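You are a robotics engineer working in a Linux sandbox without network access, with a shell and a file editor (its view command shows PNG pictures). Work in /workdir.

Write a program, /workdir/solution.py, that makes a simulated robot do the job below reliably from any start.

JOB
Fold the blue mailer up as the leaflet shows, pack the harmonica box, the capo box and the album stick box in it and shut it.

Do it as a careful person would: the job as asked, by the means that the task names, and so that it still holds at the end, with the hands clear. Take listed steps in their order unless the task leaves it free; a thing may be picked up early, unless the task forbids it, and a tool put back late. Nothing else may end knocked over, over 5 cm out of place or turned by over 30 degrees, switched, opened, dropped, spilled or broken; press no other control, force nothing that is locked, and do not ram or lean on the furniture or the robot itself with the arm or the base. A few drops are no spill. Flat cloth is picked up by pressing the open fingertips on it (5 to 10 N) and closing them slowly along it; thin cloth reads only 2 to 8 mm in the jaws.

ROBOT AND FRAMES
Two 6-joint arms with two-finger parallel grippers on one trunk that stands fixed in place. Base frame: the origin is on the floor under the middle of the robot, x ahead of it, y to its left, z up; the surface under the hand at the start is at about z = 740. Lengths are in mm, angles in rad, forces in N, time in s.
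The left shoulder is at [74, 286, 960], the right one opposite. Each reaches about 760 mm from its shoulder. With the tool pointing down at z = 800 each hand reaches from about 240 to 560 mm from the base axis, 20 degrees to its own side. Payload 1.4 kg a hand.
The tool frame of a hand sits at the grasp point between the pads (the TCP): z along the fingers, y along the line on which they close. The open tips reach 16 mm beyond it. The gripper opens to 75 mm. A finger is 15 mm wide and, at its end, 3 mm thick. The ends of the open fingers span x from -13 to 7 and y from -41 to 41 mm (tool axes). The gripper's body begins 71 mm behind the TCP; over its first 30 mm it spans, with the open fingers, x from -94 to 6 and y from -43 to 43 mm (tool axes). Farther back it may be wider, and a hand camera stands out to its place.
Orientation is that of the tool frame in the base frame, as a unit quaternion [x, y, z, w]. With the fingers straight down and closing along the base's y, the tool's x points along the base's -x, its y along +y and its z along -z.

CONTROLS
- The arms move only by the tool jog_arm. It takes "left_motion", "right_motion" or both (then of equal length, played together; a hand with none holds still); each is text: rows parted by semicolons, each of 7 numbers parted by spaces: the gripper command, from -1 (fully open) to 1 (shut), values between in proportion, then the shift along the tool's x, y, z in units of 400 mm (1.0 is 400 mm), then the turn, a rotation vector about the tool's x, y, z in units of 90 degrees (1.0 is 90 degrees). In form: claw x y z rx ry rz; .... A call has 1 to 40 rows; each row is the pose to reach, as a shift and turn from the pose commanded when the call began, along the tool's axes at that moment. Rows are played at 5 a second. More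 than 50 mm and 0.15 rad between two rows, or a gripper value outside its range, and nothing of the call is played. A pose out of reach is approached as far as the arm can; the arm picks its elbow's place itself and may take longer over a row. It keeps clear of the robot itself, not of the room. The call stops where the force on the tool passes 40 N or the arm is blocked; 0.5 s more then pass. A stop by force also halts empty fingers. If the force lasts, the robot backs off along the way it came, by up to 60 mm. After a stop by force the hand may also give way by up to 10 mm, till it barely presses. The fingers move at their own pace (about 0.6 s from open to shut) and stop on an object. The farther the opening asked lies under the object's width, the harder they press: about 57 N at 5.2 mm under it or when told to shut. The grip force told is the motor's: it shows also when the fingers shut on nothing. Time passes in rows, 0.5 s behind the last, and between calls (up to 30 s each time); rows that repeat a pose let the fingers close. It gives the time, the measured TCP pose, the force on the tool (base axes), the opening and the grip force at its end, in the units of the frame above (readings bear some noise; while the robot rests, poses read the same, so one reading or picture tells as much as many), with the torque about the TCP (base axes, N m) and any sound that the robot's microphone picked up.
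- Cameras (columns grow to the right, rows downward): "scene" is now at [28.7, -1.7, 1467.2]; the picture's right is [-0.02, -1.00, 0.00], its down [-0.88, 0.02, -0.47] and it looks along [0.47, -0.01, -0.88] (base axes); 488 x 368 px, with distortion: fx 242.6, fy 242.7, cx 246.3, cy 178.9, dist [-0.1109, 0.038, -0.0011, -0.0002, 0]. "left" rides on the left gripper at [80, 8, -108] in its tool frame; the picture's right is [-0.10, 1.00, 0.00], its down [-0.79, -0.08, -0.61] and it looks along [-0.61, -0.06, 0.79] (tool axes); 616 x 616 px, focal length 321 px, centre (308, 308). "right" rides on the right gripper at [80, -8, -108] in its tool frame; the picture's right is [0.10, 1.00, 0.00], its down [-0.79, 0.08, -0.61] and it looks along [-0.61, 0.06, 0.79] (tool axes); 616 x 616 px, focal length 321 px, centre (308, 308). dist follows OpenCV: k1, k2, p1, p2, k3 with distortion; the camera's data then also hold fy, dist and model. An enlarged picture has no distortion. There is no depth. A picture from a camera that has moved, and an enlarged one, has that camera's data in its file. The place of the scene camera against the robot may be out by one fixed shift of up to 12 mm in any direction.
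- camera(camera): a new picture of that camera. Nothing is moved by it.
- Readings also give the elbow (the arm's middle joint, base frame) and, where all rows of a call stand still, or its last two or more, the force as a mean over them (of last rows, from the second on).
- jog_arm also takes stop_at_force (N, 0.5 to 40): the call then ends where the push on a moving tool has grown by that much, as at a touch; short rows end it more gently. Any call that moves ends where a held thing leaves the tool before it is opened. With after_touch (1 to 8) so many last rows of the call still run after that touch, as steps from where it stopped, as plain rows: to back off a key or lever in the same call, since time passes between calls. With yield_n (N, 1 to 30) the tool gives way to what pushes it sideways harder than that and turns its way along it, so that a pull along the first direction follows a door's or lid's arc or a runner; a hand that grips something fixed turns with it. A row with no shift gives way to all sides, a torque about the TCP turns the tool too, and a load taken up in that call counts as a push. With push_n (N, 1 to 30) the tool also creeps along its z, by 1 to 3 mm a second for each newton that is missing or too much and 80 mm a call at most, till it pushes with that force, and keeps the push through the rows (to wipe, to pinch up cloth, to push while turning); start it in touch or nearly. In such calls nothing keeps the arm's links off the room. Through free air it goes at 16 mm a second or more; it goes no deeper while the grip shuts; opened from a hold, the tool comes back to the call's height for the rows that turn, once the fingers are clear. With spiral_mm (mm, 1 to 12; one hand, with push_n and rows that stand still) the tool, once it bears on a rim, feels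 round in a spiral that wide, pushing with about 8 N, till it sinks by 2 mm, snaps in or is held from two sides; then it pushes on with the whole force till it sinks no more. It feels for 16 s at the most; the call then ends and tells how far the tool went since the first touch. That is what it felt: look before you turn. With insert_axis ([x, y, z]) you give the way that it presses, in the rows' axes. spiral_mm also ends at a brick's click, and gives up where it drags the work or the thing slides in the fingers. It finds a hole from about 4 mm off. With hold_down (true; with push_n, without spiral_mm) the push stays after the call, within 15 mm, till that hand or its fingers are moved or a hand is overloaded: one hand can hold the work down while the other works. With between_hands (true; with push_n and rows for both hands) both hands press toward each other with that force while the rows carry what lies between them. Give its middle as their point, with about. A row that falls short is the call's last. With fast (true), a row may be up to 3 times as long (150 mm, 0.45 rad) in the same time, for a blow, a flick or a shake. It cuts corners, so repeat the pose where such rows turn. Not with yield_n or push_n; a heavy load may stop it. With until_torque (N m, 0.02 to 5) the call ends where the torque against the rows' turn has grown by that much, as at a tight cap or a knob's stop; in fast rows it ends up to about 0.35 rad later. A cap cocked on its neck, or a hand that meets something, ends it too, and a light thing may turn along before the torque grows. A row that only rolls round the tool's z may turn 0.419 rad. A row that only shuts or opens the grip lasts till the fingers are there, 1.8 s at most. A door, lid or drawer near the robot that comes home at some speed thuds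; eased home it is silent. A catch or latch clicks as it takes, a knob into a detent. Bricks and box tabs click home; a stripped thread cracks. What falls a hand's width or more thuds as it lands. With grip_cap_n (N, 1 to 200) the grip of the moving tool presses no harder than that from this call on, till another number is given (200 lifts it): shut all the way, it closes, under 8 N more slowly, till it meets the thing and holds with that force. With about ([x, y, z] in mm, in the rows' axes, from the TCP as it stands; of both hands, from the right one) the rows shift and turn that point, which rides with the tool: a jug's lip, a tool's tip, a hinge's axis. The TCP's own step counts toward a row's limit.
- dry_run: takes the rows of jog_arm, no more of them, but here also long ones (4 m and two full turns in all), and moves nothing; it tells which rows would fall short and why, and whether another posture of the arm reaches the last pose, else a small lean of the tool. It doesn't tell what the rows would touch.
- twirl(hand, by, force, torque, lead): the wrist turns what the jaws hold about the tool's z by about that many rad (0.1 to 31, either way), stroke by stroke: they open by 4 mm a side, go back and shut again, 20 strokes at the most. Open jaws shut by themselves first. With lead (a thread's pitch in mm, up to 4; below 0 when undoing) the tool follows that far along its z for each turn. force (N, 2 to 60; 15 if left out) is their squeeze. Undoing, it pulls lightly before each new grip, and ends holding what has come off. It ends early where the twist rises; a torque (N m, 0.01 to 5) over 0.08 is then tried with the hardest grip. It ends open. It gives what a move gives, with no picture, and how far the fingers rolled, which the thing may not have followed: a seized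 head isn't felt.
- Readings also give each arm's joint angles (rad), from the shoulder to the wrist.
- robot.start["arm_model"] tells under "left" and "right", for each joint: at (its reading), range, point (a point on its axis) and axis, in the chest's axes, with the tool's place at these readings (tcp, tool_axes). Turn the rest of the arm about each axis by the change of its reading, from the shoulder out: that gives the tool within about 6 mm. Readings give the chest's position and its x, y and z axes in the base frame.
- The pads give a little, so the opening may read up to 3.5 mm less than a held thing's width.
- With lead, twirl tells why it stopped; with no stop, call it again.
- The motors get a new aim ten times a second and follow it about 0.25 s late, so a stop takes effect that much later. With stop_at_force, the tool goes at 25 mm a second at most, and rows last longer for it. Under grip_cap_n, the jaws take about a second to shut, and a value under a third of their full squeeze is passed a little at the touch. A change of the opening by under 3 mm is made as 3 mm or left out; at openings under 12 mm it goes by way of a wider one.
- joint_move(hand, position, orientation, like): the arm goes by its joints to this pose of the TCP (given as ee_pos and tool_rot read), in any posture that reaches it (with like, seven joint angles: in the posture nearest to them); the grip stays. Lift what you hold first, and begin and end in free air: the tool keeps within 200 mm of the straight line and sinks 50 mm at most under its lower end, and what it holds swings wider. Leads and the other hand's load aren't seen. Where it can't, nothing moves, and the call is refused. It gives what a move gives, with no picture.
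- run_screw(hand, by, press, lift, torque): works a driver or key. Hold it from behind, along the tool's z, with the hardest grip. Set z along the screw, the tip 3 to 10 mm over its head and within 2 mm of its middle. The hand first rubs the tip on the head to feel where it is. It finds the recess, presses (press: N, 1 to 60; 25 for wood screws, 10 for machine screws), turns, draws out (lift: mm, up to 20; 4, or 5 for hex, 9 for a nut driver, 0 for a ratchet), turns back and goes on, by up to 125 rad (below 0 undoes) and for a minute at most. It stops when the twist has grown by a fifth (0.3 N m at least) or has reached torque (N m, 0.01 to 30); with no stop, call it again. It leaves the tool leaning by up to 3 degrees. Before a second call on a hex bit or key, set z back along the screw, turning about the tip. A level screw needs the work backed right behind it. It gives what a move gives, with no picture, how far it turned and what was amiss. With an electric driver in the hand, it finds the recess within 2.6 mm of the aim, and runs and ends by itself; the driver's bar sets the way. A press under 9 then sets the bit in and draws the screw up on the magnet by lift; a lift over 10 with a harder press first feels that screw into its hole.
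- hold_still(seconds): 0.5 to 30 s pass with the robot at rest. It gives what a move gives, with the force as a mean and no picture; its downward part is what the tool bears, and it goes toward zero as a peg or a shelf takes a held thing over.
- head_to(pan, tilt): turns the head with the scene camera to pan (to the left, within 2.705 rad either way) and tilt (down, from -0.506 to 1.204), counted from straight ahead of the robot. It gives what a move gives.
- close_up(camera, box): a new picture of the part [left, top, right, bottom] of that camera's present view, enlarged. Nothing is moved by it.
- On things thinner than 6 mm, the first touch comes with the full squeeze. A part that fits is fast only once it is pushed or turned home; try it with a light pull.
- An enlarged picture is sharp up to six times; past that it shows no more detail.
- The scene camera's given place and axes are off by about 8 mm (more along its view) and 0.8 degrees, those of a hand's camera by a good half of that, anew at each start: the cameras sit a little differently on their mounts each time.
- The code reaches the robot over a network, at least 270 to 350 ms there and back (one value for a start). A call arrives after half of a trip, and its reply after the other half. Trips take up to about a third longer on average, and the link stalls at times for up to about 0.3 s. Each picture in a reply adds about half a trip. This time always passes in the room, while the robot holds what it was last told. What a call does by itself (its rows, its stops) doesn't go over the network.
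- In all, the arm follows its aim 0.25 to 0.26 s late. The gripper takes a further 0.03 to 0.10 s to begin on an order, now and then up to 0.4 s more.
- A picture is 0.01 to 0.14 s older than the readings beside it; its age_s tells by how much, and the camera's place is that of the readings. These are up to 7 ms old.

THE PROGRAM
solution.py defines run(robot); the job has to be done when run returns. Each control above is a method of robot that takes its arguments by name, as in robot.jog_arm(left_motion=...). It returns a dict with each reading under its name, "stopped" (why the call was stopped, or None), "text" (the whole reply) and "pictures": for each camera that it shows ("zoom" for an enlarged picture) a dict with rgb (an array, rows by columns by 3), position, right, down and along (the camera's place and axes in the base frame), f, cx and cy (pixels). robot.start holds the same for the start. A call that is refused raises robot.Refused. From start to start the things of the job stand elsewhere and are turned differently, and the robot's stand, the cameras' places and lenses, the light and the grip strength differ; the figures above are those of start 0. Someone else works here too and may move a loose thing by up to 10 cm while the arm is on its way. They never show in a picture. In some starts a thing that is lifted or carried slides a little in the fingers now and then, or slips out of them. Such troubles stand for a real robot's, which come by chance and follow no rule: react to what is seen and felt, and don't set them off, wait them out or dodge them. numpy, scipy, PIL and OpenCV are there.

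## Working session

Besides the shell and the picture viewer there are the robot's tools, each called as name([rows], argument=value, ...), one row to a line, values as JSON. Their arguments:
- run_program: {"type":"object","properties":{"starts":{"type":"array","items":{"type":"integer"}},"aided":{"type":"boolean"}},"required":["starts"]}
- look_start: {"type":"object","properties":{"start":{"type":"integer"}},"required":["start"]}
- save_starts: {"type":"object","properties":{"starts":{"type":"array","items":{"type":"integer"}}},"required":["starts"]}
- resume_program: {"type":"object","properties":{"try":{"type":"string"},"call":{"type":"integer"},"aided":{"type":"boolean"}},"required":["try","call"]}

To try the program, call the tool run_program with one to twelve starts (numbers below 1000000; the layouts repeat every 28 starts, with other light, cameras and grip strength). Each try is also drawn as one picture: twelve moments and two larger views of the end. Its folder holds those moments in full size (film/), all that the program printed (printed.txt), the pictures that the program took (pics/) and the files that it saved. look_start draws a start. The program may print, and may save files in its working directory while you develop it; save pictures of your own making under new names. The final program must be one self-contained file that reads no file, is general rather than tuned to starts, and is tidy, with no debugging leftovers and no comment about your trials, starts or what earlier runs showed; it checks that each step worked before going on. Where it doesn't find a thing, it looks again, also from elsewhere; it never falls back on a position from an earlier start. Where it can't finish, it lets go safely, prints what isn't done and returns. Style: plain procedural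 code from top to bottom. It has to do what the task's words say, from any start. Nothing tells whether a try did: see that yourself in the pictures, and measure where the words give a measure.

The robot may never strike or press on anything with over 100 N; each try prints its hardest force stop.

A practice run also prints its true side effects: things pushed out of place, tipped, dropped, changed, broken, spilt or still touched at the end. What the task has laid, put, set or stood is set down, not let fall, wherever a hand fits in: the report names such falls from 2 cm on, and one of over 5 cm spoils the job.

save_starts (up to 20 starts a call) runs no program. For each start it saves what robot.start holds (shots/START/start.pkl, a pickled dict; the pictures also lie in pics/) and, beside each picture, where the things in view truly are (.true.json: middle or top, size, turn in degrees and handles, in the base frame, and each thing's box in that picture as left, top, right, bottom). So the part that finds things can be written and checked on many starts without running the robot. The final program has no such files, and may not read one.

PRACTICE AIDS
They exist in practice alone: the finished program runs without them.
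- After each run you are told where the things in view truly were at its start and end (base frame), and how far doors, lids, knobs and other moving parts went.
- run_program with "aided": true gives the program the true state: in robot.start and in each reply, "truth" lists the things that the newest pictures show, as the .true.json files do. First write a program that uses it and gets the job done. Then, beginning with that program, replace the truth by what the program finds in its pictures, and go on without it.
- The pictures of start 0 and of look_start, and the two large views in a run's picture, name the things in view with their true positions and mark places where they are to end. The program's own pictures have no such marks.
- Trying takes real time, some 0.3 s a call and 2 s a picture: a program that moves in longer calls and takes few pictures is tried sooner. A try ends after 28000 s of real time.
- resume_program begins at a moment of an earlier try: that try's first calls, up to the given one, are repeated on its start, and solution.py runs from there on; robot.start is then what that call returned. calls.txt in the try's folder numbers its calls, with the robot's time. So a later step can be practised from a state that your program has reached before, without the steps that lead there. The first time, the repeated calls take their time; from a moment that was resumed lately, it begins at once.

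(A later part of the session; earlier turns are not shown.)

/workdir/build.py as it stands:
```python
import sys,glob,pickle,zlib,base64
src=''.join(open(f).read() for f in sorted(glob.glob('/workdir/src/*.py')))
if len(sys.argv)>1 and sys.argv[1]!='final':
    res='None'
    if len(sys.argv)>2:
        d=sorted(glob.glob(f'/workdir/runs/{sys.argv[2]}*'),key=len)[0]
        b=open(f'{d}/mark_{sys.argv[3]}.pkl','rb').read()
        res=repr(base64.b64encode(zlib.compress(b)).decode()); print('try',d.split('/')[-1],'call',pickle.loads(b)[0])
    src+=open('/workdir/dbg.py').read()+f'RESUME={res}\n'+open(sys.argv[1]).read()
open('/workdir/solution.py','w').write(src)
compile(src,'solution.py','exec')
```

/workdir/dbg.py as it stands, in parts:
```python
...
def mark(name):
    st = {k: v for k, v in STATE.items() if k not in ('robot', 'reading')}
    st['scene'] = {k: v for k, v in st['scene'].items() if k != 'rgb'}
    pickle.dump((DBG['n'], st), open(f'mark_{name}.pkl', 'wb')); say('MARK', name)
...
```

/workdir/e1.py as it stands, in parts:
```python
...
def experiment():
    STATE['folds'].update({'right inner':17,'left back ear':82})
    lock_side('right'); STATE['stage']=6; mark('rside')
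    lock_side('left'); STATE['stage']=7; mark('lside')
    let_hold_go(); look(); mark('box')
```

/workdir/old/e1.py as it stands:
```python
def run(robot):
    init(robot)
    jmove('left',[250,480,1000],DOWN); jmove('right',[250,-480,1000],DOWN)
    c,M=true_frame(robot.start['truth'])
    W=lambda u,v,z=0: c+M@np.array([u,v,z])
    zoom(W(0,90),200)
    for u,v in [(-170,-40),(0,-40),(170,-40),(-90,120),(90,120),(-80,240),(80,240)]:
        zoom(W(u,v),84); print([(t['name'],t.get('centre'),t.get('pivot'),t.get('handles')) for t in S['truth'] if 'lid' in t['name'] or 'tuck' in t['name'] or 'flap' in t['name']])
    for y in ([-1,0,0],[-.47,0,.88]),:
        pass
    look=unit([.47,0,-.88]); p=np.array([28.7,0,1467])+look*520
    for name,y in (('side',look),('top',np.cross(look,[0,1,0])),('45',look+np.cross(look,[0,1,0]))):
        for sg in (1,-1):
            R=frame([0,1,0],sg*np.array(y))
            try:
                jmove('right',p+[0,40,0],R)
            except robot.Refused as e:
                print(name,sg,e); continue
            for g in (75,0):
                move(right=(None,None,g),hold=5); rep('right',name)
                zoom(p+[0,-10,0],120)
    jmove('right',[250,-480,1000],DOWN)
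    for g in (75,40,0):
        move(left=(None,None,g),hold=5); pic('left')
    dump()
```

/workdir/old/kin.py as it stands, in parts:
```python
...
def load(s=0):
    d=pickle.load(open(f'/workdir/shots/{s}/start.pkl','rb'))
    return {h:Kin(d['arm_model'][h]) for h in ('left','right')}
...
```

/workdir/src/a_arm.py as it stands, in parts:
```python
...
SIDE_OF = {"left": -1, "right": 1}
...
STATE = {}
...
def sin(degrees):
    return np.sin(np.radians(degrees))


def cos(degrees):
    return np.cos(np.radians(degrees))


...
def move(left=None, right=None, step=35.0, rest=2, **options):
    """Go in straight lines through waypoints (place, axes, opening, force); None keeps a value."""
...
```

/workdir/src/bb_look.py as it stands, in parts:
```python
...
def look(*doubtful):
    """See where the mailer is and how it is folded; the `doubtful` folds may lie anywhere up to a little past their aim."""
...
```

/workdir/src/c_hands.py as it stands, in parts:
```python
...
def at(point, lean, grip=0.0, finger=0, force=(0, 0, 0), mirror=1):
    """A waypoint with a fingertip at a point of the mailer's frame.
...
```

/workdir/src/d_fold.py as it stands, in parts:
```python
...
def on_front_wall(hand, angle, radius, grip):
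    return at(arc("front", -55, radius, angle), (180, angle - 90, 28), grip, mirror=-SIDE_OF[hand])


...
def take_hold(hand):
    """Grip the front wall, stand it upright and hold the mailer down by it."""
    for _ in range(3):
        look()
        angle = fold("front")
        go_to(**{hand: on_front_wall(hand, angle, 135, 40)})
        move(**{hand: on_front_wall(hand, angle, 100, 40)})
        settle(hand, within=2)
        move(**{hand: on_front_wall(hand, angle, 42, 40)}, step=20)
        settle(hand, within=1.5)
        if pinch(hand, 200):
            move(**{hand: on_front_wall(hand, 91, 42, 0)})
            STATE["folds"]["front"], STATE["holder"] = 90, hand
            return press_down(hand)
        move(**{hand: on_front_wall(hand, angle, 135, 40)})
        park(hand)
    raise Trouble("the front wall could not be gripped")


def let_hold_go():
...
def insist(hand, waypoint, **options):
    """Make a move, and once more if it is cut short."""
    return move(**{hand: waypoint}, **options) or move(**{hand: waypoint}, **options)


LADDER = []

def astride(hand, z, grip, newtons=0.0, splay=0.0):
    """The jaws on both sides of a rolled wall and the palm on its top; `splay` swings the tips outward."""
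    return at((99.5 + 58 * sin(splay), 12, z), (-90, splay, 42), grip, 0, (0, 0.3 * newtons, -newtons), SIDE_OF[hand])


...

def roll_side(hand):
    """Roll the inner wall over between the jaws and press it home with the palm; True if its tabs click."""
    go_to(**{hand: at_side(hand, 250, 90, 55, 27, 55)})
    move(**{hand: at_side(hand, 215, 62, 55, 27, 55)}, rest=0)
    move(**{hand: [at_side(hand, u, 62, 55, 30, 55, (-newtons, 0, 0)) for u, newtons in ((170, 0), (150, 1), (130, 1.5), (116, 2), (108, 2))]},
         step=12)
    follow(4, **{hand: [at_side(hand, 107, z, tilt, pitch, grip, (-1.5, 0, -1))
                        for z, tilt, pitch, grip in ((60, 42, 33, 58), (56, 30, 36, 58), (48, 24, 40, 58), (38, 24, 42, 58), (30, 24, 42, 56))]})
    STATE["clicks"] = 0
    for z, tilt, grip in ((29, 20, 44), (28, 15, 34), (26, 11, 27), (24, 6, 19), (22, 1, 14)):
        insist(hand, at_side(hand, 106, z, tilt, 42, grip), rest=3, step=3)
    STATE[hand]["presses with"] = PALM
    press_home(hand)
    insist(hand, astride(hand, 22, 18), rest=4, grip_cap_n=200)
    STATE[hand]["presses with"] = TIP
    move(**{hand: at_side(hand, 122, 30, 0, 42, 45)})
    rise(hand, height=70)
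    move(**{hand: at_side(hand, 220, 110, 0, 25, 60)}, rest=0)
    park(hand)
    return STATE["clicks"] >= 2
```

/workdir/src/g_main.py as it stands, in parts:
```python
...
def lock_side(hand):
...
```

```bash
cd /workdir && cat src/g_main.py src/cc_plan.py dbg.py e.py e1.py
```

```text
# ---------------------------------------------------------------- the job

WORK_AT = {"right": np.array([420.0, 170.0, -85.0]), "left": np.array([435.0, 90.0, -92.0])}


def far_from(goal):
    return np.abs((goal - STATE["mailer"]) * [1, 1, 3]).max() > 10


def give_first_bends():
    """Loosen the panels that are lifted later, sliding the blank to where the hands reach them."""
    needs = {name: lambda poses, name=name: np.max(list(ways_to_loosen(poses, name).values()), axis=0) for name in FLIPS}
    needs["back"] = lambda poses: np.minimum(spare_to_lift_back_wall(poses), np.maximum(*(spare_for_inner_wall(poses, h) for h in HANDS)))
    shifts, slid = dict.fromkeys(FLIPS, 1.0), 0
    for _ in range(24):
        look(*(name for name in FLIPS if fold(name)))
        left = [name for name in FLIPS if fold(name) < 9]
        ready = [name for name in left if needs[name](STATE["mailer"][None])[0] > 0]
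        for jobs in filter(None, (left + ["back"], ready, left, left[:1] + ["back"], left[:1])):
            goal, spare = choose_pose([needs[job] for job in jobs])
            if spare > 0:
                break
        if spare > min(needs[job](STATE["mailer"][None])[0] for job in jobs) + 6 + 3 * slid and far_from(goal) and slid < 3:
            slide_flat(goal, SLIDE_SPOTS)
            park(*HANDS)
            slid += 1
        elif not left:
            return
        else:
            shifts[jobs[0]] = loosen(jobs[0], shifts[jobs[0]])
            slid = 0
    raise Trouble("the panels did not keep a first bend")


def overbent(name, aim, least, step, most):
    """Fold with `step`, farther each time, till the fold keeps at least this angle."""
    for top in np.minimum(aim + np.arange(3) * 7, most):
        step(top)
        look(name)
        if fold(name) >= least:
            return
    if fold(name) < least - 8:
        raise Trouble(f"the {name} fold does not stay")


def stand_where(*needs):
    """Carry the mailer by an inner wall to where there is room for these needs."""
    for _ in range(3):
        goal = choose_pose(needs, WORK_AT["right"])[0]
        if not far_from(goal):
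            return
        carry_by_side(goal)
        look()


def fold_walls():
    def front(poses):
        return np.min([spare_for_front_wall(poses), *(spare_for_hold(poses, hand) for hand in HANDS)], axis=0)

    overbent("back", 92, 42, lift_back_wall, 98)
    together = choose_pose([spare_for_back_wall, front], WORK_AT["right"])[1] > 0
    stand_where(spare_for_back_wall, *([front] if together else []))
    overbent("back", 150, 78, raise_back_wall, 156)
    stand_where(front)
    overbent("front", 140, 76, raise_front_wall, 150)


def fold_ears(hand):
    for end in ("back", "front"):
        def step(top):
            hold_for(hand, lambda poses: spare_for_ears(poses, hand), WORK_AT[hand])
            fold_ear(hand, end, top)

        overbent(f"{hand} {end} ear", 140, 79, step, 150)


def lock_side(hand):
    for _ in range(3):
        hold_for(hand, lambda poses: spare_for_side(poses, hand), WORK_AT[hand])
        if hand == "right":
            right_back_wall()
        if fold(hand + " outer") < 30:
            raise_side(hand)
            look(hand + " outer", hand + " inner")
        if roll_side(hand):
            STATE["folds"].update({f"{hand} {part}": 90 for part in ("front ear", "back ear", "outer", "top", "inner")})
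            return
        raise Trouble("no click")
    raise Trouble(f"the {hand} side's tabs did not click home")


# ---------------------------------------------------------------- choosing where the mailer stands

POSES = np.array(np.meshgrid(np.arange(280, 481, 10.0), np.arange(20, 351, 15.0), np.arange(-115, -44, 5.0))).reshape(3, -1).T
PLATE_FRONT, PLATE_TOP = 165.0, 866.0
BULGES = np.array([(93, 0, -126, 22), (-86, -38, -78, 20), (-86, 38, -78, 20), (-4, -38, -78, 20), (-4, 38, -78, 20), (*WRIST, 36)])


def carried(poses, points):
    """Points of the room that go with the mailer to each of these poses, and the turns that take them there."""
    turns = Rotation.from_rotvec(np.radians(poses[:, 2:] - STATE["mailer"][2]) * UP).as_matrix()
    origins = np.column_stack([poses[:, :2], np.full(len(poses), TABLE)])
    return (np.atleast_2d(points) - place([0, 0, 0])) @ turns.transpose(0, 2, 1) + origins[:, None], turns


def distance_to(things, points):
    """How far points of the room are from the "low" or the "tall" things on the table, seen from above."""
    return map_coordinates(STATE[things], np.moveaxis((points[..., :2] - CORNER) / GRAIN, -1, 0), order=1, mode="nearest")


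def reach_to_spare(poses, **ways):
    """For each pose of the mailer, how many mm these waypoints keep from the arms' limits, the robot and other things."""
    spares = []
    for hand, way in ways.items():
        for p, tool, grip, force in way:
            moved, turns = carried(poses, p)
            q, reach = rough_angles(hand, moved[:, 0], turns @ tool)
            shape = np.vstack([[(1, s * grip / 2, 12, 4) for s in (-1, 1)], BULGES, BULGES[-1]])
            balls = moved + shape[:, :3] @ (turns @ tool).transpose(0, 2, 1)
            azimuth, pitch = SIDE_OF[hand] * q[:, 0], q[:, 1:4].sum(1)
            balls[:, -1] += 68 * np.column_stack([-np.cos(pitch) * np.cos(azimuth), -np.cos(pitch) * np.sin(azimuth), np.sin(pitch)])
            plate = np.hypot(np.maximum(balls[..., 0] - PLATE_FRONT, 0), np.maximum(balls[..., 2] - PLATE_TOP + 2 * force[2], 0)) - 22
            low = np.maximum(distance_to("low", balls) - 5, balls[..., 2] - TABLE - 32)
            tall = distance_to("tall", balls) - 10 + 0.2 * (balls[..., 2] - TABLE)
            spares += [reach, (np.min([plate, low, tall], axis=0) - shape[:, 3]).min(1)]
    return np.min(spares, axis=0)


def room_to_spare(poses):
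    """For each pose, how many mm the mailer itself keeps from other things."""
    points = np.vstack([folded(name, np.linspace(FACES[name][0], np.roll(FACES[name][0], -1, 0), 3).reshape(-1, 3), STATE["folds"])
                        for name in PANELS])
    moved = carried(poses, place(points))[0]
    return np.where(points[:, 2] < 40, distance_to("low", moved), distance_to("tall", moved)).min(1) - 8


def on_table(poses, points):
    """For each pose, how many mm these points of the mailer's frame keep from the table's near edge."""
    return carried(poses, place(points))[0][..., 0].min(1) - STATE["edge"] - 8


def choose_pose(needs, liked=None):
    """A pose near the liked or present one that has a free way to it and leaves most to spare for all these needs."""
    now = STATE["mailer"]
    poses = np.vstack([now, POSES])
    spares = np.min([need(poses) for need in (room_to_spare, *needs)], axis=0)
    cost = 25 * np.maximum(8 - spares, 0) + np.linalg.norm((poses - (now if liked is None else liked)) * [1, 1, 3], axis=1)
    cost[0] -= (40 + 25 * max(8 - spares[0], 0)) * (spares[0] > 0)
    least = min(room_to_spare(poses[:1])[0] - 1, 0)
    best = next(k for k in np.argsort(cost) if room_to_spare(np.linspace(now, poses[k], 8)).min() > least)
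    return poses[best], spares[best]


# ======== practice only
import pickle, base64, zlib, traceback, time
np.set_printoptions(precision=1, suppress=True, linewidth=220)
DBG = {'n': 0, 'out': [], 'truth': {}, 'log': [], 'views': []}
_call = call
def say(*a):
    DBG['out'].append(f"[{DBG['n']}] " + ' '.join(('%.1f' % x if isinstance(x, (float, np.floating)) else str(x)) for x in a))
def call(name, **kw):
    r = _call(name, **kw); DBG['n'] += 1
    if r.get('truth'): DBG['truth'] = {t['name']: t for t in r['truth']}
    for l in r['text'].split('\n'):
        if not l.startswith(('left_', 'right_', 'chest', 'head', 'clock', 'taken', 'left joints', 'right joints','stops so far')) and name not in ('close_up', 'camera'): say('  >>', l[:200])
    if r.get('stopped'): say('  >> STOP', r['stopped'])
    DBG['log'].append((DBG['n'], name, {h: (joints(h), STATE[h]['sent'], STATE[h]['goal'], opening(h)) for h in HANDS if h in STATE}, r.get('truth'), np.array(STATE.get('mailer',0)), {h: np.array(STATE['reading'].get(h+'_mean force',STATE['reading'][h+'_ft_force'])) for h in HANDS}))
    return r
_scene_view, _hand_view = scene_view, hand_view
def keep(v):
    ok, b = cv2.imencode('.png', v['rgb'])
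    DBG['views'].append(dict({k: x for k, x in v.items() if k != 'rgb'}, png=b, n=DBG['n'], truth=dict(DBG['truth']), mailer=np.array(STATE.get('mailer', 0)), folds=dict(STATE.get('folds', {})), arms={h: (true_chain(h, joints(h)), opening(h)) for h in HANDS}))
    return v
def scene_view(points=None): return keep(_scene_view(points))
def hand_view(hand): return keep(_hand_view(hand))
def local(p):
    x, y, yaw = STATE['mailer']; return (np.asarray(p, float) - [x, y, TABLE]) @ turn(UP, yaw)
def true_mailer():
    T = DBG['truth']
    if 'blue mailer' not in T: return None
    b = T['blue mailer']; m = np.array([b['centre'][0], b['centre'][1], b['yaw']])
    if 'true0' not in STATE: STATE['true0'] = (m, np.array(STATE['mailer']))
    t0, m0 = STATE['true0']
    d = turn(UP, m0[2] - t0[2])[:2, :2] @ (m[:2] - t0[:2])
    return np.r_[m0[:2] + d, m0[2] + m[2] - t0[2]]
def ang(only=None):
    T = DBG['truth']; s = ' '.join(f"{k}={t['now']:.0f}" for k, t in sorted((''.join(w[0] for w in n[12:].split()), t) for n, t in T.items() if 'now' in t) if abs(t['now']) > 0.5 and (only is None or k in only))
    m = true_mailer()
    if m is not None:
        b = T['blue mailer']; d = np.r_[local([m[0], m[1], 0])[:2], m[2] - STATE['mailer'][2]]
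        if np.abs(d).max() > 1.4 or b['tilt']: s += f" | off {d.round().astype(int)} tilt {b['tilt']} z{b['centre'][2]:.0f}"
    return s
def tip(h):
    p, R = pose(h); return local(p + R @ TIP)
def rp(h, *tag):
    p, R = pose(h); pa, Ra = aim(h); r = STATE['reading']
    F = np.array(r.get(h + '_mean force', r[h + '_ft_force'])) @ turn(UP, STATE['mailer'][2])
    m = STATE.pop('miss', 0)
    say(*tag, h[0], 'tip', tip(h), 'err', local(p + R @ TIP) - local(pa + Ra @ TIP), 'F', F.round().astype(int), f"op {opening(h):.0f}", ('MISS %.0f' % m) if m > 1 else '', '|', ang())
def mark(name):
    st = {k: v for k, v in STATE.items() if k not in ('robot', 'reading')}
    st['scene'] = {k: v for k, v in st['scene'].items() if k != 'rgb'}
    pickle.dump((DBG['n'], st), open(f'mark_{name}.pkl', 'wb')); say('MARK', name)
def snap(u=0, v=0, z=30, r=130):
    return scene_view(place([[u + a * r, v + b * r * .7, z] for a in (-1, 1) for b in (-1, 1)]))
def run(robot):
    try:
        if RESUME:
            DBG['n'], st = pickle.loads(zlib.decompress(base64.b64decode(RESUME)))
            STATE.clear(); STATE.update(st); STATE.update(robot=robot, reading=robot.start)
            for h in HANDS: STATE[h].setdefault('usual',np.array([STATE[h]['play'],STATE[h]['bias']])); STATE[h].setdefault('presses with',TIP)
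            call('hold_still', seconds=0.5)
        else:
            begin(robot)
        experiment()
    except BaseException:
        say(traceback.format_exc()); print(traceback.format_exc()[-600:])
    finally:
        open('out.txt', 'w').write('\n'.join(DBG['out']) + '\n')
        pickle.dump((DBG['log'], DBG['views']), open('log.pkl', 'wb'))
def ftip(h,f):
    p,R=pose(h); return local(p+R@(TIP+[0,f*(opening(h)/2+1),0]))
def upd():
    m=true_mailer()
    if m is not None: STATE['mailer']=m
def now(n): return DBG['truth'].get('blue mailer '+n,{}).get('now',-99)
_rise=rise
def rise(*hands,**k):
    if STATE.get('verbose'):
        for h in hands: rp(h,'before rise')
    _rise(*hands,**k)

_lack=lack
def lack(h):
    l=_lack(h)
    if STATE.get('verbose'):
        say('   ',h[0],'tip',tip(h).round().astype(int),'lack',(l@turn(UP,STATE['mailer'][2])).round().astype(int),'ff',STATE[h]['force']@turn(UP,STATE['mailer'][2]),'op %.0f'%opening(h),ang(STATE['verbose']) if h==STATE.get('vh',h) else '')
    return l
FN={'front wall':'front','back wall':'back','lid':'lid','tuck flap':'flap'}
for _s in ('left','right'):
    FN.update({f'{_s} front ear':f'{_s} front ear',f'{_s} back ear':f'{_s} back ear',f'{_s} outer wall':f'{_s} outer',f'{_s} wall top':f'{_s} top',f'{_s} inner wall':f'{_s} inner',f'{_s} lid wing':f'{_s} wing'})
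_call2=call
def call(name,**kw):
    r=_call2(name,**kw)
    for t in r.get('truth') or []:
        if 'now' in t and t['name'][12:] in FN: STATE.setdefault('seen',{})[FN[t['name'][12:]]]=t['now']
    return r
def upd():
    m=true_mailer()
    if m is not None: STATE['mailer']=m
    STATE['folds']=dict(STATE.get('seen',{}))
def need(ok,what):
    if not ok: raise Trouble(what)
def ang(only=None):
    T = DBG['truth']; s = ' '.join(f"{k}={t['now']:.0f}" for k, t in sorted((''.join(w[0] for w in n[12:].split()), t) for n, t in T.items() if 'now' in t) if (abs(t['now']) > 2.5 if only is None else k in only))
    m = true_mailer()
    if m is not None:
        b = T['blue mailer']; d = np.r_[local([m[0], m[1], 0])[:2], m[2] - STATE['mailer'][2]]
        if np.abs(d).max() > 1.9 or b['tilt']: s += f" | off {d.round().astype(int)} tilt {b['tilt']}"
    return s

_look,_fit=look,fit_mailer
def short(n): return ''.join(w[0] for w in n.split()) if ' ' in n else n
def fit_mailer(view,ranges,slack):
    q=_fit(view,ranges,slack); m=true_mailer(); seen=STATE.get('seen',{})
    DBG['views'][-1].update(ranges=ranges,fit=(np.array(STATE['mailer']),dict(STATE['folds']),q),seen=dict(seen),true=m,joints2={h:joints(h) for h in HANDS})
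    M=STATE['mailer']
    say('look q=%.1f (%.0f,%.0f,%.0f)'%(q,M[0],M[1],M[2]+90),'err',(M-m) if m is not None else '?',' '.join('%s=%.0f%+.0f'%(short(k),seen.get(k,0),fold(k)-seen.get(k,0)) for k in ranges))
    return q
def traced(name,marks=False):
    f=globals()[name]
    def g(*a,**k):
        if marks: mark(f"{name}_{DBG['n']}")
        say('==',name,*[x for x in a if not callable(x) and np.size(x)<4],'t=%.0f'%STATE['reading']['clock'])
        r=f(*a,**k); m=STATE.pop('miss',0)
        say('  end',name,r if r is not None else '','MISS %.0f'%m if m>2 else '',ang()); return r
    globals()[name]=g
for _n in ('slide_flat','loosen','lift_back_wall','raise_back_wall','carry_by_side','raise_front_wall','take_hold','fold_ear','right_back_wall','raise_side','roll_side','carry','fold_wing','fold_flap','shut_lid','pick_box','place_box'):
    if _n in globals(): traced(_n)
STEPS=[('cal',lambda:(survey(),true_mailer())),('bent',give_first_bends),('walls',fold_walls),('lears',lambda:fold_ears('left')),('rears',lambda:fold_ears('right')),('rside',lambda:lock_side('right')),('lside',lambda:lock_side('left'))]
def experiment():
    for k,(name,f) in enumerate(STEPS):
        if k<STATE.get('stage',0): continue
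        f(); STATE['stage']=k+1; mark(name)
    let_hold_go(); look()
LADDER=[(0,6,3,0),(0,6,14,0),(0,6,25,0),(0,4,25,0),(0,2.5,25,0),(20,200,25,0),(20,200,25,4),(20,200,25,7),(20,200,25,10),(20,200,25,13),(0,14,25,0),(0,7,25,0),(0,4,25,0)]
def experiment():
    STATE['folds'].update({'right inner':17,'left back ear':82})
    lock_side('right'); STATE['stage']=6; mark('rside')
    lock_side('left'); STATE['stage']=7; mark('lside')
    let_hold_go(); look(); mark('box')
```

```bash
cd /workdir && cat tl.py; python3 tl.py 058 425 453 r 053 cal | cut -c1-220
```

```text
# timeline: tl.py run a b [hands] [markrun mark]
from chk import *
run,a,b=sys.argv[1],int(sys.argv[2]),int(sys.argv[3]); hands=[h for h in HANDS if h[0] in (sys.argv[4] if len(sys.argv)>4 else 'lr')]
start(0); L,V=loadrun(run)
if len(sys.argv)>5: loadmark(sys.argv[5],sys.argv[6])
else: loadmark(run,os.path.basename(sorted(glob.glob(rundir(run)+'/mark_*'),key=os.path.getmtime)[0])[5:-4]) if (os:=__import__('os')) else 0
t0,m0=STATE['true0']; folds={}; last={}; mm=None
for n,name,A,tr,m,*more in L:
    T={t['name']:t for t in tr or []}
    for k,t in T.items():
        if 'now' in t and k[12:] in NAMES: folds[NAMES[k[12:]]]=t['now']
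    if 'blue mailer' in T:
        q=T['blue mailer']; x=np.array([*q['centre'][:2],q['yaw']]); d=turn(UP,m0[2]-t0[2])[:2,:2]@(x[:2]-t0[:2]); mm=np.r_[m0[:2]+d,m0[2]+x[2]-t0[2]]; tilt=q['tilt']
    if a<=n<=b and name not in ('camera','close_up'):
        STATE['mailer']=m; s=f'{n} off {np.r_[loc([*mm[:2],0])[:2],mm[2]-m[2]].round().astype(int)}{" t%d"%tilt if tilt else ""} '; STATE['mailer']=mm
        for h in hands:
            q,sent,goal,op=A[h]; p,R=true_chain(h,q)[:2]; pg,Rg=true_chain(h,goal)[:2]
            if np.abs(q-PARKED).max()<0.1: continue
            tips=[loc(p+R@(TIP+[0,f*op/2,0])) for f in ((1,-1) if op>4 else (0,))]
            s+=f'| {h[0]} '+' '.join('(%.0f %.0f %.1f)'%tuple(t) for t in tips)+' op%.0f lack'%op+'(%.0f %.0f %.0f) '%tuple((pg+Rg@TIP-p-R@TIP)@turn(UP,mm[2]))
            if more: s+='F(%.0f %.0f %.0f) '%tuple(more[0][h]@turn(UP,mm[2]))
        s+=' '.join(f"{''.join(w[0] for w in k.split()) if ' ' in k else k}={v:.0f}" for k,v in folds.items() if abs(v-last.get(k,0))>1.5)
        last.update({k:v for k,v in folds.items() if abs(v-last.get(k,0))>1.5}); print(s)
    elif n<a: last=dict(folds)
425 off [-3  0  1] | r (80 13 40.4) (105 13 34.9) op26 lack(3 -3 -7) F(1 -1 0) ri=135 rt=21
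426 off [-3  0  1] | r (79 12 40.9) (104 12 35.4) op26 lack(0 -0 -1) F(-0 1 -0) 
427 off [-3  0  1] | r (79 12 40.1) (105 12 34.8) op26 lack(3 -3 -7) F(3 -2 3) 
428 off [-3  0  1] | r (85 13 37.0) (106 13 34.6) op20 lack(3 -4 -9) F(3 -3 3) ri=128 rt=37
429 off [-3  0  1] | r (86 12 37.2) (104 12 35.2) op18 lack(-0 -0 -1) F(-1 1 0) 
430 off [-3  0  1] | r (87 13 37.0) (105 13 35.0) op18 lack(3 -3 -9) F(-0 -1 4) rt=40
431 off [-3  0  0] | r (90 15 35.2) (104 15 34.7) op14 lack(4 -3 -11) F(0 -1 2) ri=123 rt=49
432 off [-3  0  0] | r (89 13 34.6) (103 13 34.1) op14 lack(-0 -0 0) F(-0 0 -0) 
433 off [-3  0  0] | r (90 14 33.3) (105 14 32.8) op14 lack(4 -3 -9) F(1 -1 3) 
434 off [-3  0  0] | r (96 17 28.4) (105 16 28.4) op10 lack(2 -5 -11) F(3 -4 7) ri=121 rt=58
435 off [-3  0  0] | r (98 17 25.1) (107 17 25.1) op8 lack(0 -6 -7) F(3 -7 17) rt=60
436 off [-3  0  0] | r (101 16 19.8) (110 16 20.0) op9 lack(-3 -5 -2) F(3 -10 28) ri=119
437 off [-3  0  0] | r (101 16 19.8) (110 16 20.0) op9 lack(-3 -5 -2) F(3 -10 28) 
438 off [-3  0  0] | r (101 16 19.8) (110 16 20.0) op9 lack(-3 -5 -2) F(3 -9 28) 
439 off [-3  0  1] | r (91 16 22.9) (111 16 23.0) op19 lack(2 -6 -5) F(-1 -9 27) ri=101 rt=69
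440 off [-3  0  1] | r (93 17 21.8) (114 17 23.0) op20 lack(3 -8 -5) F(2 -9 27) ri=96 rt=76
441 off [-3  0  1] | r (92 17 21.7) (113 17 23.9) op21 lack(7 -8 -5) F(3 -8 27) ri=98 rt=73
442 off [-3  0  1] | r (93 18 21.2) (114 17 24.1) op22 lack(10 -8 -5) F(4 -9 27) rfe=93 rbe=92 ri=100
443 off [-3  0  1] | r (95 18 19.9) (117 17 23.6) op22 lack(10 -8 -4) F(4 -9 27) ri=103 rt=71
444 off [-3  1  1] | r (92 17 26.7) (105 16 26.3) op14 lack(4 -8 -9) F(0 -0 4) rfe=90 rbe=90
445 off [-3  1  1] | r (96 18 28.5) (106 17 28.2) op10 lack(-1 0 -1) F(1 -1 3) ri=111 rt=69
446 off [-3  1  1] | r (100 15 20.3) (109 15 20.5) op9 lack(-2 -6 -3) F(3 -10 28) 
447 off [-3  1  1] | r (100 15 20.9) (108 15 21.1) op9 lack(-1 -7 -3) F(3 -10 28) 
448 off [-3  1  1] | r (100 15 19.6) (109 15 19.8) op9 lack(-2 -6 -2) F(2 -10 28) 
449 off [-3  1  1] | r (88 14 27.8) (106 13 27.5) op18 lack(6 -5 -4) F(-2 2 -1) ri=106 rt=65
450 off [-3  1  1] | r (76 11 31.3) (122 10 31.0) op46 lack(3 -2 1) F(-1 1 -1) ri=103 rt=56
451 off [-3  0  0] | r (71 17 115.0) (116 17 113.3) op45 lack(8 -6 -12) F(-0 0 1) rfe=88 rbe=85 ri=77 rt=37 ro=52
452 off [-3  0  0] | r (166 15 114.5) (226 14 114.7) op60 lack(-4 -4 -3) F(-2 1 1) 
453 off [-3  0  0] 
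```

```bash
cd /workdir && cat > tmp/tab.py <<'E'
import sys,pickle,glob,numpy as np
def show(run,a,b,side):
    L,V=pickle.load(open(glob.glob(f'runs/{run}_*')[0]+'/log.pkl','rb'))
    out=open(glob.glob(f'runs/{run}_*')[0]+'/out.txt').read().splitlines()
    clicks={int(l[1:l.index(']')]) for l in out if 'click' in l and 'heard' in l}
    for n,name,A,tr,*m in L:
        if a<=n<=b and tr:
            T={t['name'][12:]:t.get('now') for t in tr}
            if T.get(side+' outer wall') is None: continue
            o,t,i=T[side+' outer wall'],T[side+' wall top'],T[side+' inner wall']
            d=lambda x:np.array([np.cos(np.radians(x)),np.sin(np.radians(x))])
            c=np.array([103.3,1.4])+73.1*d(o)+6.8*d(o+t); p=c+73.3*d(o+t+i)
            print(run,n,'o %.1f t %.1f i %.1f'%(o,t,i),'tab u %.1f z %.1f'%tuple(p),'op %.1f'%A[side][3],'ears',T.get(side+' front ear'),T.get(side+' back ear'),'walls',T.get('front wall'),T.get('back wall'),'CLICK' if n in clicks else '')
for s in sys.argv[1:]:
    r,a,b,side=s.split(','); show(r,int(a),int(b),side)
E
grep -n "click" runs/047*/out.txt runs/049*/out.txt | cut -c1-200; python3 tmp/tab.py 047,290,305,right 049,378,393,left 057,425,450,right 058,433,450,right
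```

```text
runs/047_start0/out.txt:17:[296]   >> heard: click, click
runs/049_start0/out.txt:22:[385]   >> heard: click, click
047 290 o 90.3 t 54.2 i 121.1 tab u 91.8 z 5.4 op 14.5 ears 90.0 89.9 walls 88.0 81.5 
047 291 o 90.3 t 57.1 i 119.6 tab u 93.4 z 5.0 op 14.2 ears 90.0 90.0 walls 87.8 81.6 
047 292 o 90.3 t 58.0 i 120.3 tab u 95.3 z 4.8 op 11.9 ears 90.0 90.0 walls 87.8 81.7 
047 293 o 90.3 t 60.1 i 119.1 tab u 96.4 z 4.6 op 11.6 ears 90.0 90.0 walls 87.8 81.8 
047 294 o 90.3 t 61.0 i 118.7 tab u 97.0 z 4.5 op 11.6 ears 90.0 90.0 walls 87.8 82.0 
047 295 o 90.3 t 62.6 i 117.1 tab u 96.9 z 4.3 op 11.6 ears 90.0 90.0 walls 87.6 83.8 
047 296 o 90.3 t 81.8 i 98.5 tab u 96.9 z 2.1 op 11.9 ears 90.0 90.0 walls 87.6 86.0 CLICK
047 297 o 90.3 t 83.2 i 97.1 tab u 96.9 z 2.0 op 11.9 ears 90.0 90.0 walls 87.6 86.3 
047 298 o 90.3 t 84.8 i 95.5 tab u 96.9 z 1.8 op 11.9 ears 90.0 90.0 walls 87.6 86.5 
047 299 o 90.1 t 86.7 i 93.6 tab u 96.9 z 1.6 op 9.9 ears 89.7 89.7 walls 87.7 87.9 
047 300 o 90.1 t 87.3 i 93.1 tab u 97.0 z 1.5 op 9.3 ears 89.6 89.6 walls 87.7 88.1 
047 301 o 89.6 t 91.7 i 87.7 tab u 95.7 z 1.1 op 16.2 ears 89.5 89.5 walls 87.8 88.2 
047 302 o 89.6 t 91.7 i 87.7 tab u 95.7 z 1.1 op 45.2 ears 89.5 89.5 walls 87.8 88.2 
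047 303 o 89.6 t 91.7 i 87.7 tab u 95.7 z 1.1 op 45.2 ears 89.5 89.5 walls None 88.2 
047 304 o 89.6 t 91.7 i 87.7 tab u 95.7 z 1.1 op 60.3 ears 89.5 89.5 walls None 88.2 
047 305 o 89.6 t 91.7 i 87.7 tab u 95.7 z 1.1 op 60.3 ears 89.5 89.5 walls None 88.2 
049 378 o 90.4 t 39.6 i 128.2 tab u 83.4 z 8.0 op 18.3 ears 90.1 90.1 walls 88.9 None 
049 379 o 90.4 t 40.7 i 127.6 tab u 84.0 z 7.7 op 18.0 ears 90.1 90.1 walls 88.9 None 
049 380 o 90.3 t 49.5 i 123.5 tab u 89.2 z 6.1 op 15.1 ears 90.0 90.0 walls 88.9 None 
049 381 o 89.9 t 66.6 i 110.5 tab u 93.4 z 4.0 op 12.2 ears 89.6 89.6 walls 88.7 None 
049 382 o 89.8 t 69.5 i 107.8 tab u 93.5 z 3.7 op 12.5 ears 89.6 89.6 walls 88.6 None 
049 383 o 89.8 t 69.6 i 107.7 tab u 93.5 z 3.7 op 12.5 ears 89.6 89.6 walls 88.5 None 
049 384 o 90.2 t 73.7 i 106.4 tab u 96.9 z 3.1 op 8.7 ears 89.8 89.8 walls 88.1 None 
049 385 o 89.6 t 89.8 i 89.7 tab u 95.9 z 1.3 op 15.4 ears 89.5 89.5 walls 88.4 None CLICK
049 386 o 89.6 t 89.8 i 89.7 tab u 95.9 z 1.3 op 44.4 ears 89.5 89.5 walls 88.4 None 
049 387 o 89.6 t 89.8 i 89.7 tab u 95.9 z 1.3 op 44.4 ears 89.5 89.5 walls 88.4 None 
049 388 o 89.6 t 89.8 i 89.7 tab u 95.9 z 1.3 op 60.6 ears 89.5 None walls 88.4 None 
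049 389 o 89.6 t 89.8 i 89.7 tab u 95.9 z 1.3 op 60.6 ears 89.5 None walls 88.4 None 
049 390 o 89.6 t 89.8 i 89.7 tab u 95.9 z 1.3 op 60.6 ears 89.5 None walls 88.9 None 
049 391 o 89.6 t 89.8 i 89.7 tab u 95.9 z 1.3 op 60.6 ears 89.5 89.5 walls 88.9 None 
049 392 o 89.6 t 89.8 i 89.7 tab u 95.9 z 1.3 op 0.0 ears 89.5 89.5 walls None None 
049 393 o 89.6 t 89.8 i 89.7 tab u 95.9 z 1.3 op 0.0 ears 89.5 89.5 walls None None 
057 425 o 90.3 t 40.3 i 126.4 tab u 82.0 z 8.2 op 19.1 ears 89.9 89.9 walls 91.1 84.6 
057 426 o 90.3 t 40.1 i 126.5 tab u 81.9 z 8.3 op 19.1 ears 89.9 89.9 walls 91.2 84.6 
057 427 o 90.3 t 40.0 i 126.5 tab u 81.8 z 8.3 op 19.1 ears 89.9 89.9 walls 91.2 84.6 
057 428 o 90.3 t 50.0 i 123.0 tab u 89.1 z 6.0 op 14.5 ears 90.0 89.9 walls 91.2 84.7 
057 429 o 90.3 t 58.2 i 119.8 tab u 94.9 z 4.8 op 11.3 ears 90.0 90.0 walls 91.2 84.7 
057 430 o 89.9 t 69.3 i 108.6 tab u 94.3 z 3.7 op 11.9 ears 89.6 89.6 walls 91.1 84.7 
057 431 o 89.9 t 69.5 i 108.5 tab u 94.4 z 3.6 op 11.9 ears 89.6 89.6 walls 91.1 84.7 
057 432 o 90.1 t 66.7 i 113.3 tab u 97.1 z 3.9 op 8.4 ears 89.6 89.6 walls 91.1 84.7 
057 433 o 89.6 t 71.7 i 102.4 tab u 89.3 z 3.8 op 16.8 ears 89.5 89.5 walls 91.1 84.7 
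057 434 o 89.9 t 67.9 i 106.8 tab u 90.2 z 4.1 op 15.1 ears 89.6 89.5 walls 91.1 84.7 
057 435 o 90.0 t 67.8 i 112.1 tab u 96.9 z 3.8 op 9.6 ears 89.6 89.6 walls 91.1 84.7 
057 436 o 90.0 t 70.0 i 110.0 tab u 96.9 z 3.5 op 9.6 ears 89.6 89.6 walls 91.1 84.7 
057 437 o 89.9 t 69.6 i 109.1 tab u 95.3 z 3.6 op 12.8 ears 89.6 89.6 walls 91.1 84.7 
057 438 o 90.0 t 66.9 i 113.1 tab u 97.0 z 3.9 op 8.4 ears 89.6 89.6 walls 91.1 84.6 
057 439 o 89.9 t 69.8 i 108.6 tab u 94.9 z 3.6 op 17.7 ears 89.6 89.6 walls 91.0 84.5 
057 440 o 89.9 t 69.5 i 109.0 tab u 95.0 z 3.6 op 10.7 ears 89.6 89.6 walls 91.0 84.5 
057 441 o 89.9 t 63.2 i 111.8 tab u 90.8 z 4.6 op 15.9 ears 89.6 89.6 walls 91.2 84.5 
057 442 o 89.0 t 54.9 i 106.6 tab u 74.6 z 9.4 op 44.9 ears 89.5 89.4 walls 91.2 84.5 
057 443 o 51.7 t 36.8 i 77.8 tab u 77.6 z 82.9 op 44.9 ears 87.8 84.8 walls 91.2 None 
057 444 o 51.3 t 36.8 i 77.8 tab u 78.1 z 83.1 op 60.0 ears 87.9 84.6 walls 91.3 84.4 
058 433 o 90.3 t 49.2 i 123.4 tab u 88.7 z 6.2 op 14.2 ears 90.0 89.9 walls 91.2 84.7 
058 434 o 90.4 t 57.7 i 121.0 tab u 95.9 z 4.8 op 9.9 ears 90.0 90.0 walls 91.2 84.7 
058 435 o 90.3 t 59.9 i 119.7 tab u 96.9 z 4.6 op 8.4 ears 89.9 90.0 walls 91.2 84.8 
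058 436 o 90.3 t 60.7 i 118.9 tab u 96.8 z 4.5 op 8.7 ears 90.0 90.0 walls 91.2 84.8 
058 437 o 90.3 t 60.9 i 118.7 tab u 96.8 z 4.5 op 8.7 ears 90.0 90.0 walls 91.2 84.8 
058 438 o 90.3 t 61.1 i 118.6 tab u 96.9 z 4.5 op 8.7 ears 89.9 90.0 walls 91.2 84.8 
058 439 o 89.3 t 68.9 i 100.7 tab u 83.8 z 5.1 op 19.4 ears 89.5 89.4 walls 91.1 84.8 
058 440 o 89.4 t 75.6 i 95.9 tab u 85.9 z 3.9 op 20.3 ears 89.5 89.5 walls 91.1 84.8 
058 441 o 90.3 t 73.4 i 98.2 tab u 86.1 z 3.8 op 21.2 ears 90.0 90.0 walls 91.1 84.8 
058 442 o 90.4 t 72.3 i 99.8 tab u 86.7 z 3.8 op 21.5 ears 92.9 91.5 walls 91.1 84.7 
058 443 o 90.4 t 70.8 i 102.7 tab u 88.6 z 3.8 op 22.0 ears 92.6 91.6 walls 91.1 84.7 
058 444 o 89.6 t 71.5 i 102.9 tab u 89.7 z 3.8 op 13.9 ears 89.5 89.5 walls 91.1 84.7 
058 445 o 90.0 t 69.2 i 110.8 tab u 96.9 z 3.6 op 9.6 ears 89.6 89.6 walls 91.1 84.7 
058 446 o 90.0 t 69.7 i 110.4 tab u 97.1 z 3.6 op 9.0 ears 89.6 89.6 walls 91.1 84.7 
058 447 o 90.0 t 69.8 i 110.2 tab u 96.9 z 3.5 op 9.0 ears 89.6 89.6 walls 91.1 84.7 
058 448 o 90.0 t 69.9 i 110.1 tab u 96.9 z 3.5 op 9.3 ears 89.6 89.6 walls 91.1 84.7 
058 449 o 89.6 t 65.3 i 106.0 tab u 86.1 z 5.0 op 18.3 ears 89.5 89.5 walls 91.2 84.7 
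058 450 o 88.8 t 56.1 i 103.1 tab u 71.8 z 10.4 op 45.5 ears 89.5 89.4 walls 91.2 84.7 
```

```bash
cd /workdir && python3 - <<'E'
import re
s=open('src/d_fold.py').read()
a=s.index('LADDER = []'); b=s.index('def roll_side')
s=s[:a]+'''def astride(hand, z, grip, newtons=0.0):
    """The jaws on both sides of a rolled wall and the palm on its top."""
    return at((99.5, 12, z), (-90, 0, 42), grip, 0, (-0.06 * newtons, 0.3 * newtons, -newtons), SIDE_OF[hand])


def press_home(hand):
    """Bear on the wall's top till its tabs stand on the floor, and nudge them along it till they drop into their slots."""
    for newtons in (3, 14, 26):
        insist(hand, astride(hand, 16, 15, newtons), step=5, rest=8)
    for grip in np.arange(14, 6.5, -0.6):
        if STATE["clicks"] < 2:
            insist(hand, [astride(hand, 16, grip + 4, 26), astride(hand, 16, grip, 26)], step=5, rest=5)
    insist(hand, astride(hand, 16, 15, 26), step=5, rest=12)


'''+s[b:]
s=s.replace('move(**{hand: on_front_wall(hand, 91, 42, 0)})','move(**{hand: on_front_wall(hand, 89, 42, 0)})').replace('"holder"] = 90, hand','"holder"] = 89, hand')
open('src/d_fold.py','w').write(s)
open('e1.py','w').write('''def experiment():
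    STATE['folds'].update({'right inner':17,'left back ear':82})
    lock_side('right'); STATE['stage']=6; mark('rside')
    lock_side('left'); STATE['stage']=7; mark('lside')
    let_hold_go(); look(); mark('box')
''')
E
python3 build.py e1.py 057 rears
```

```text
try 057_start0 call 385
```

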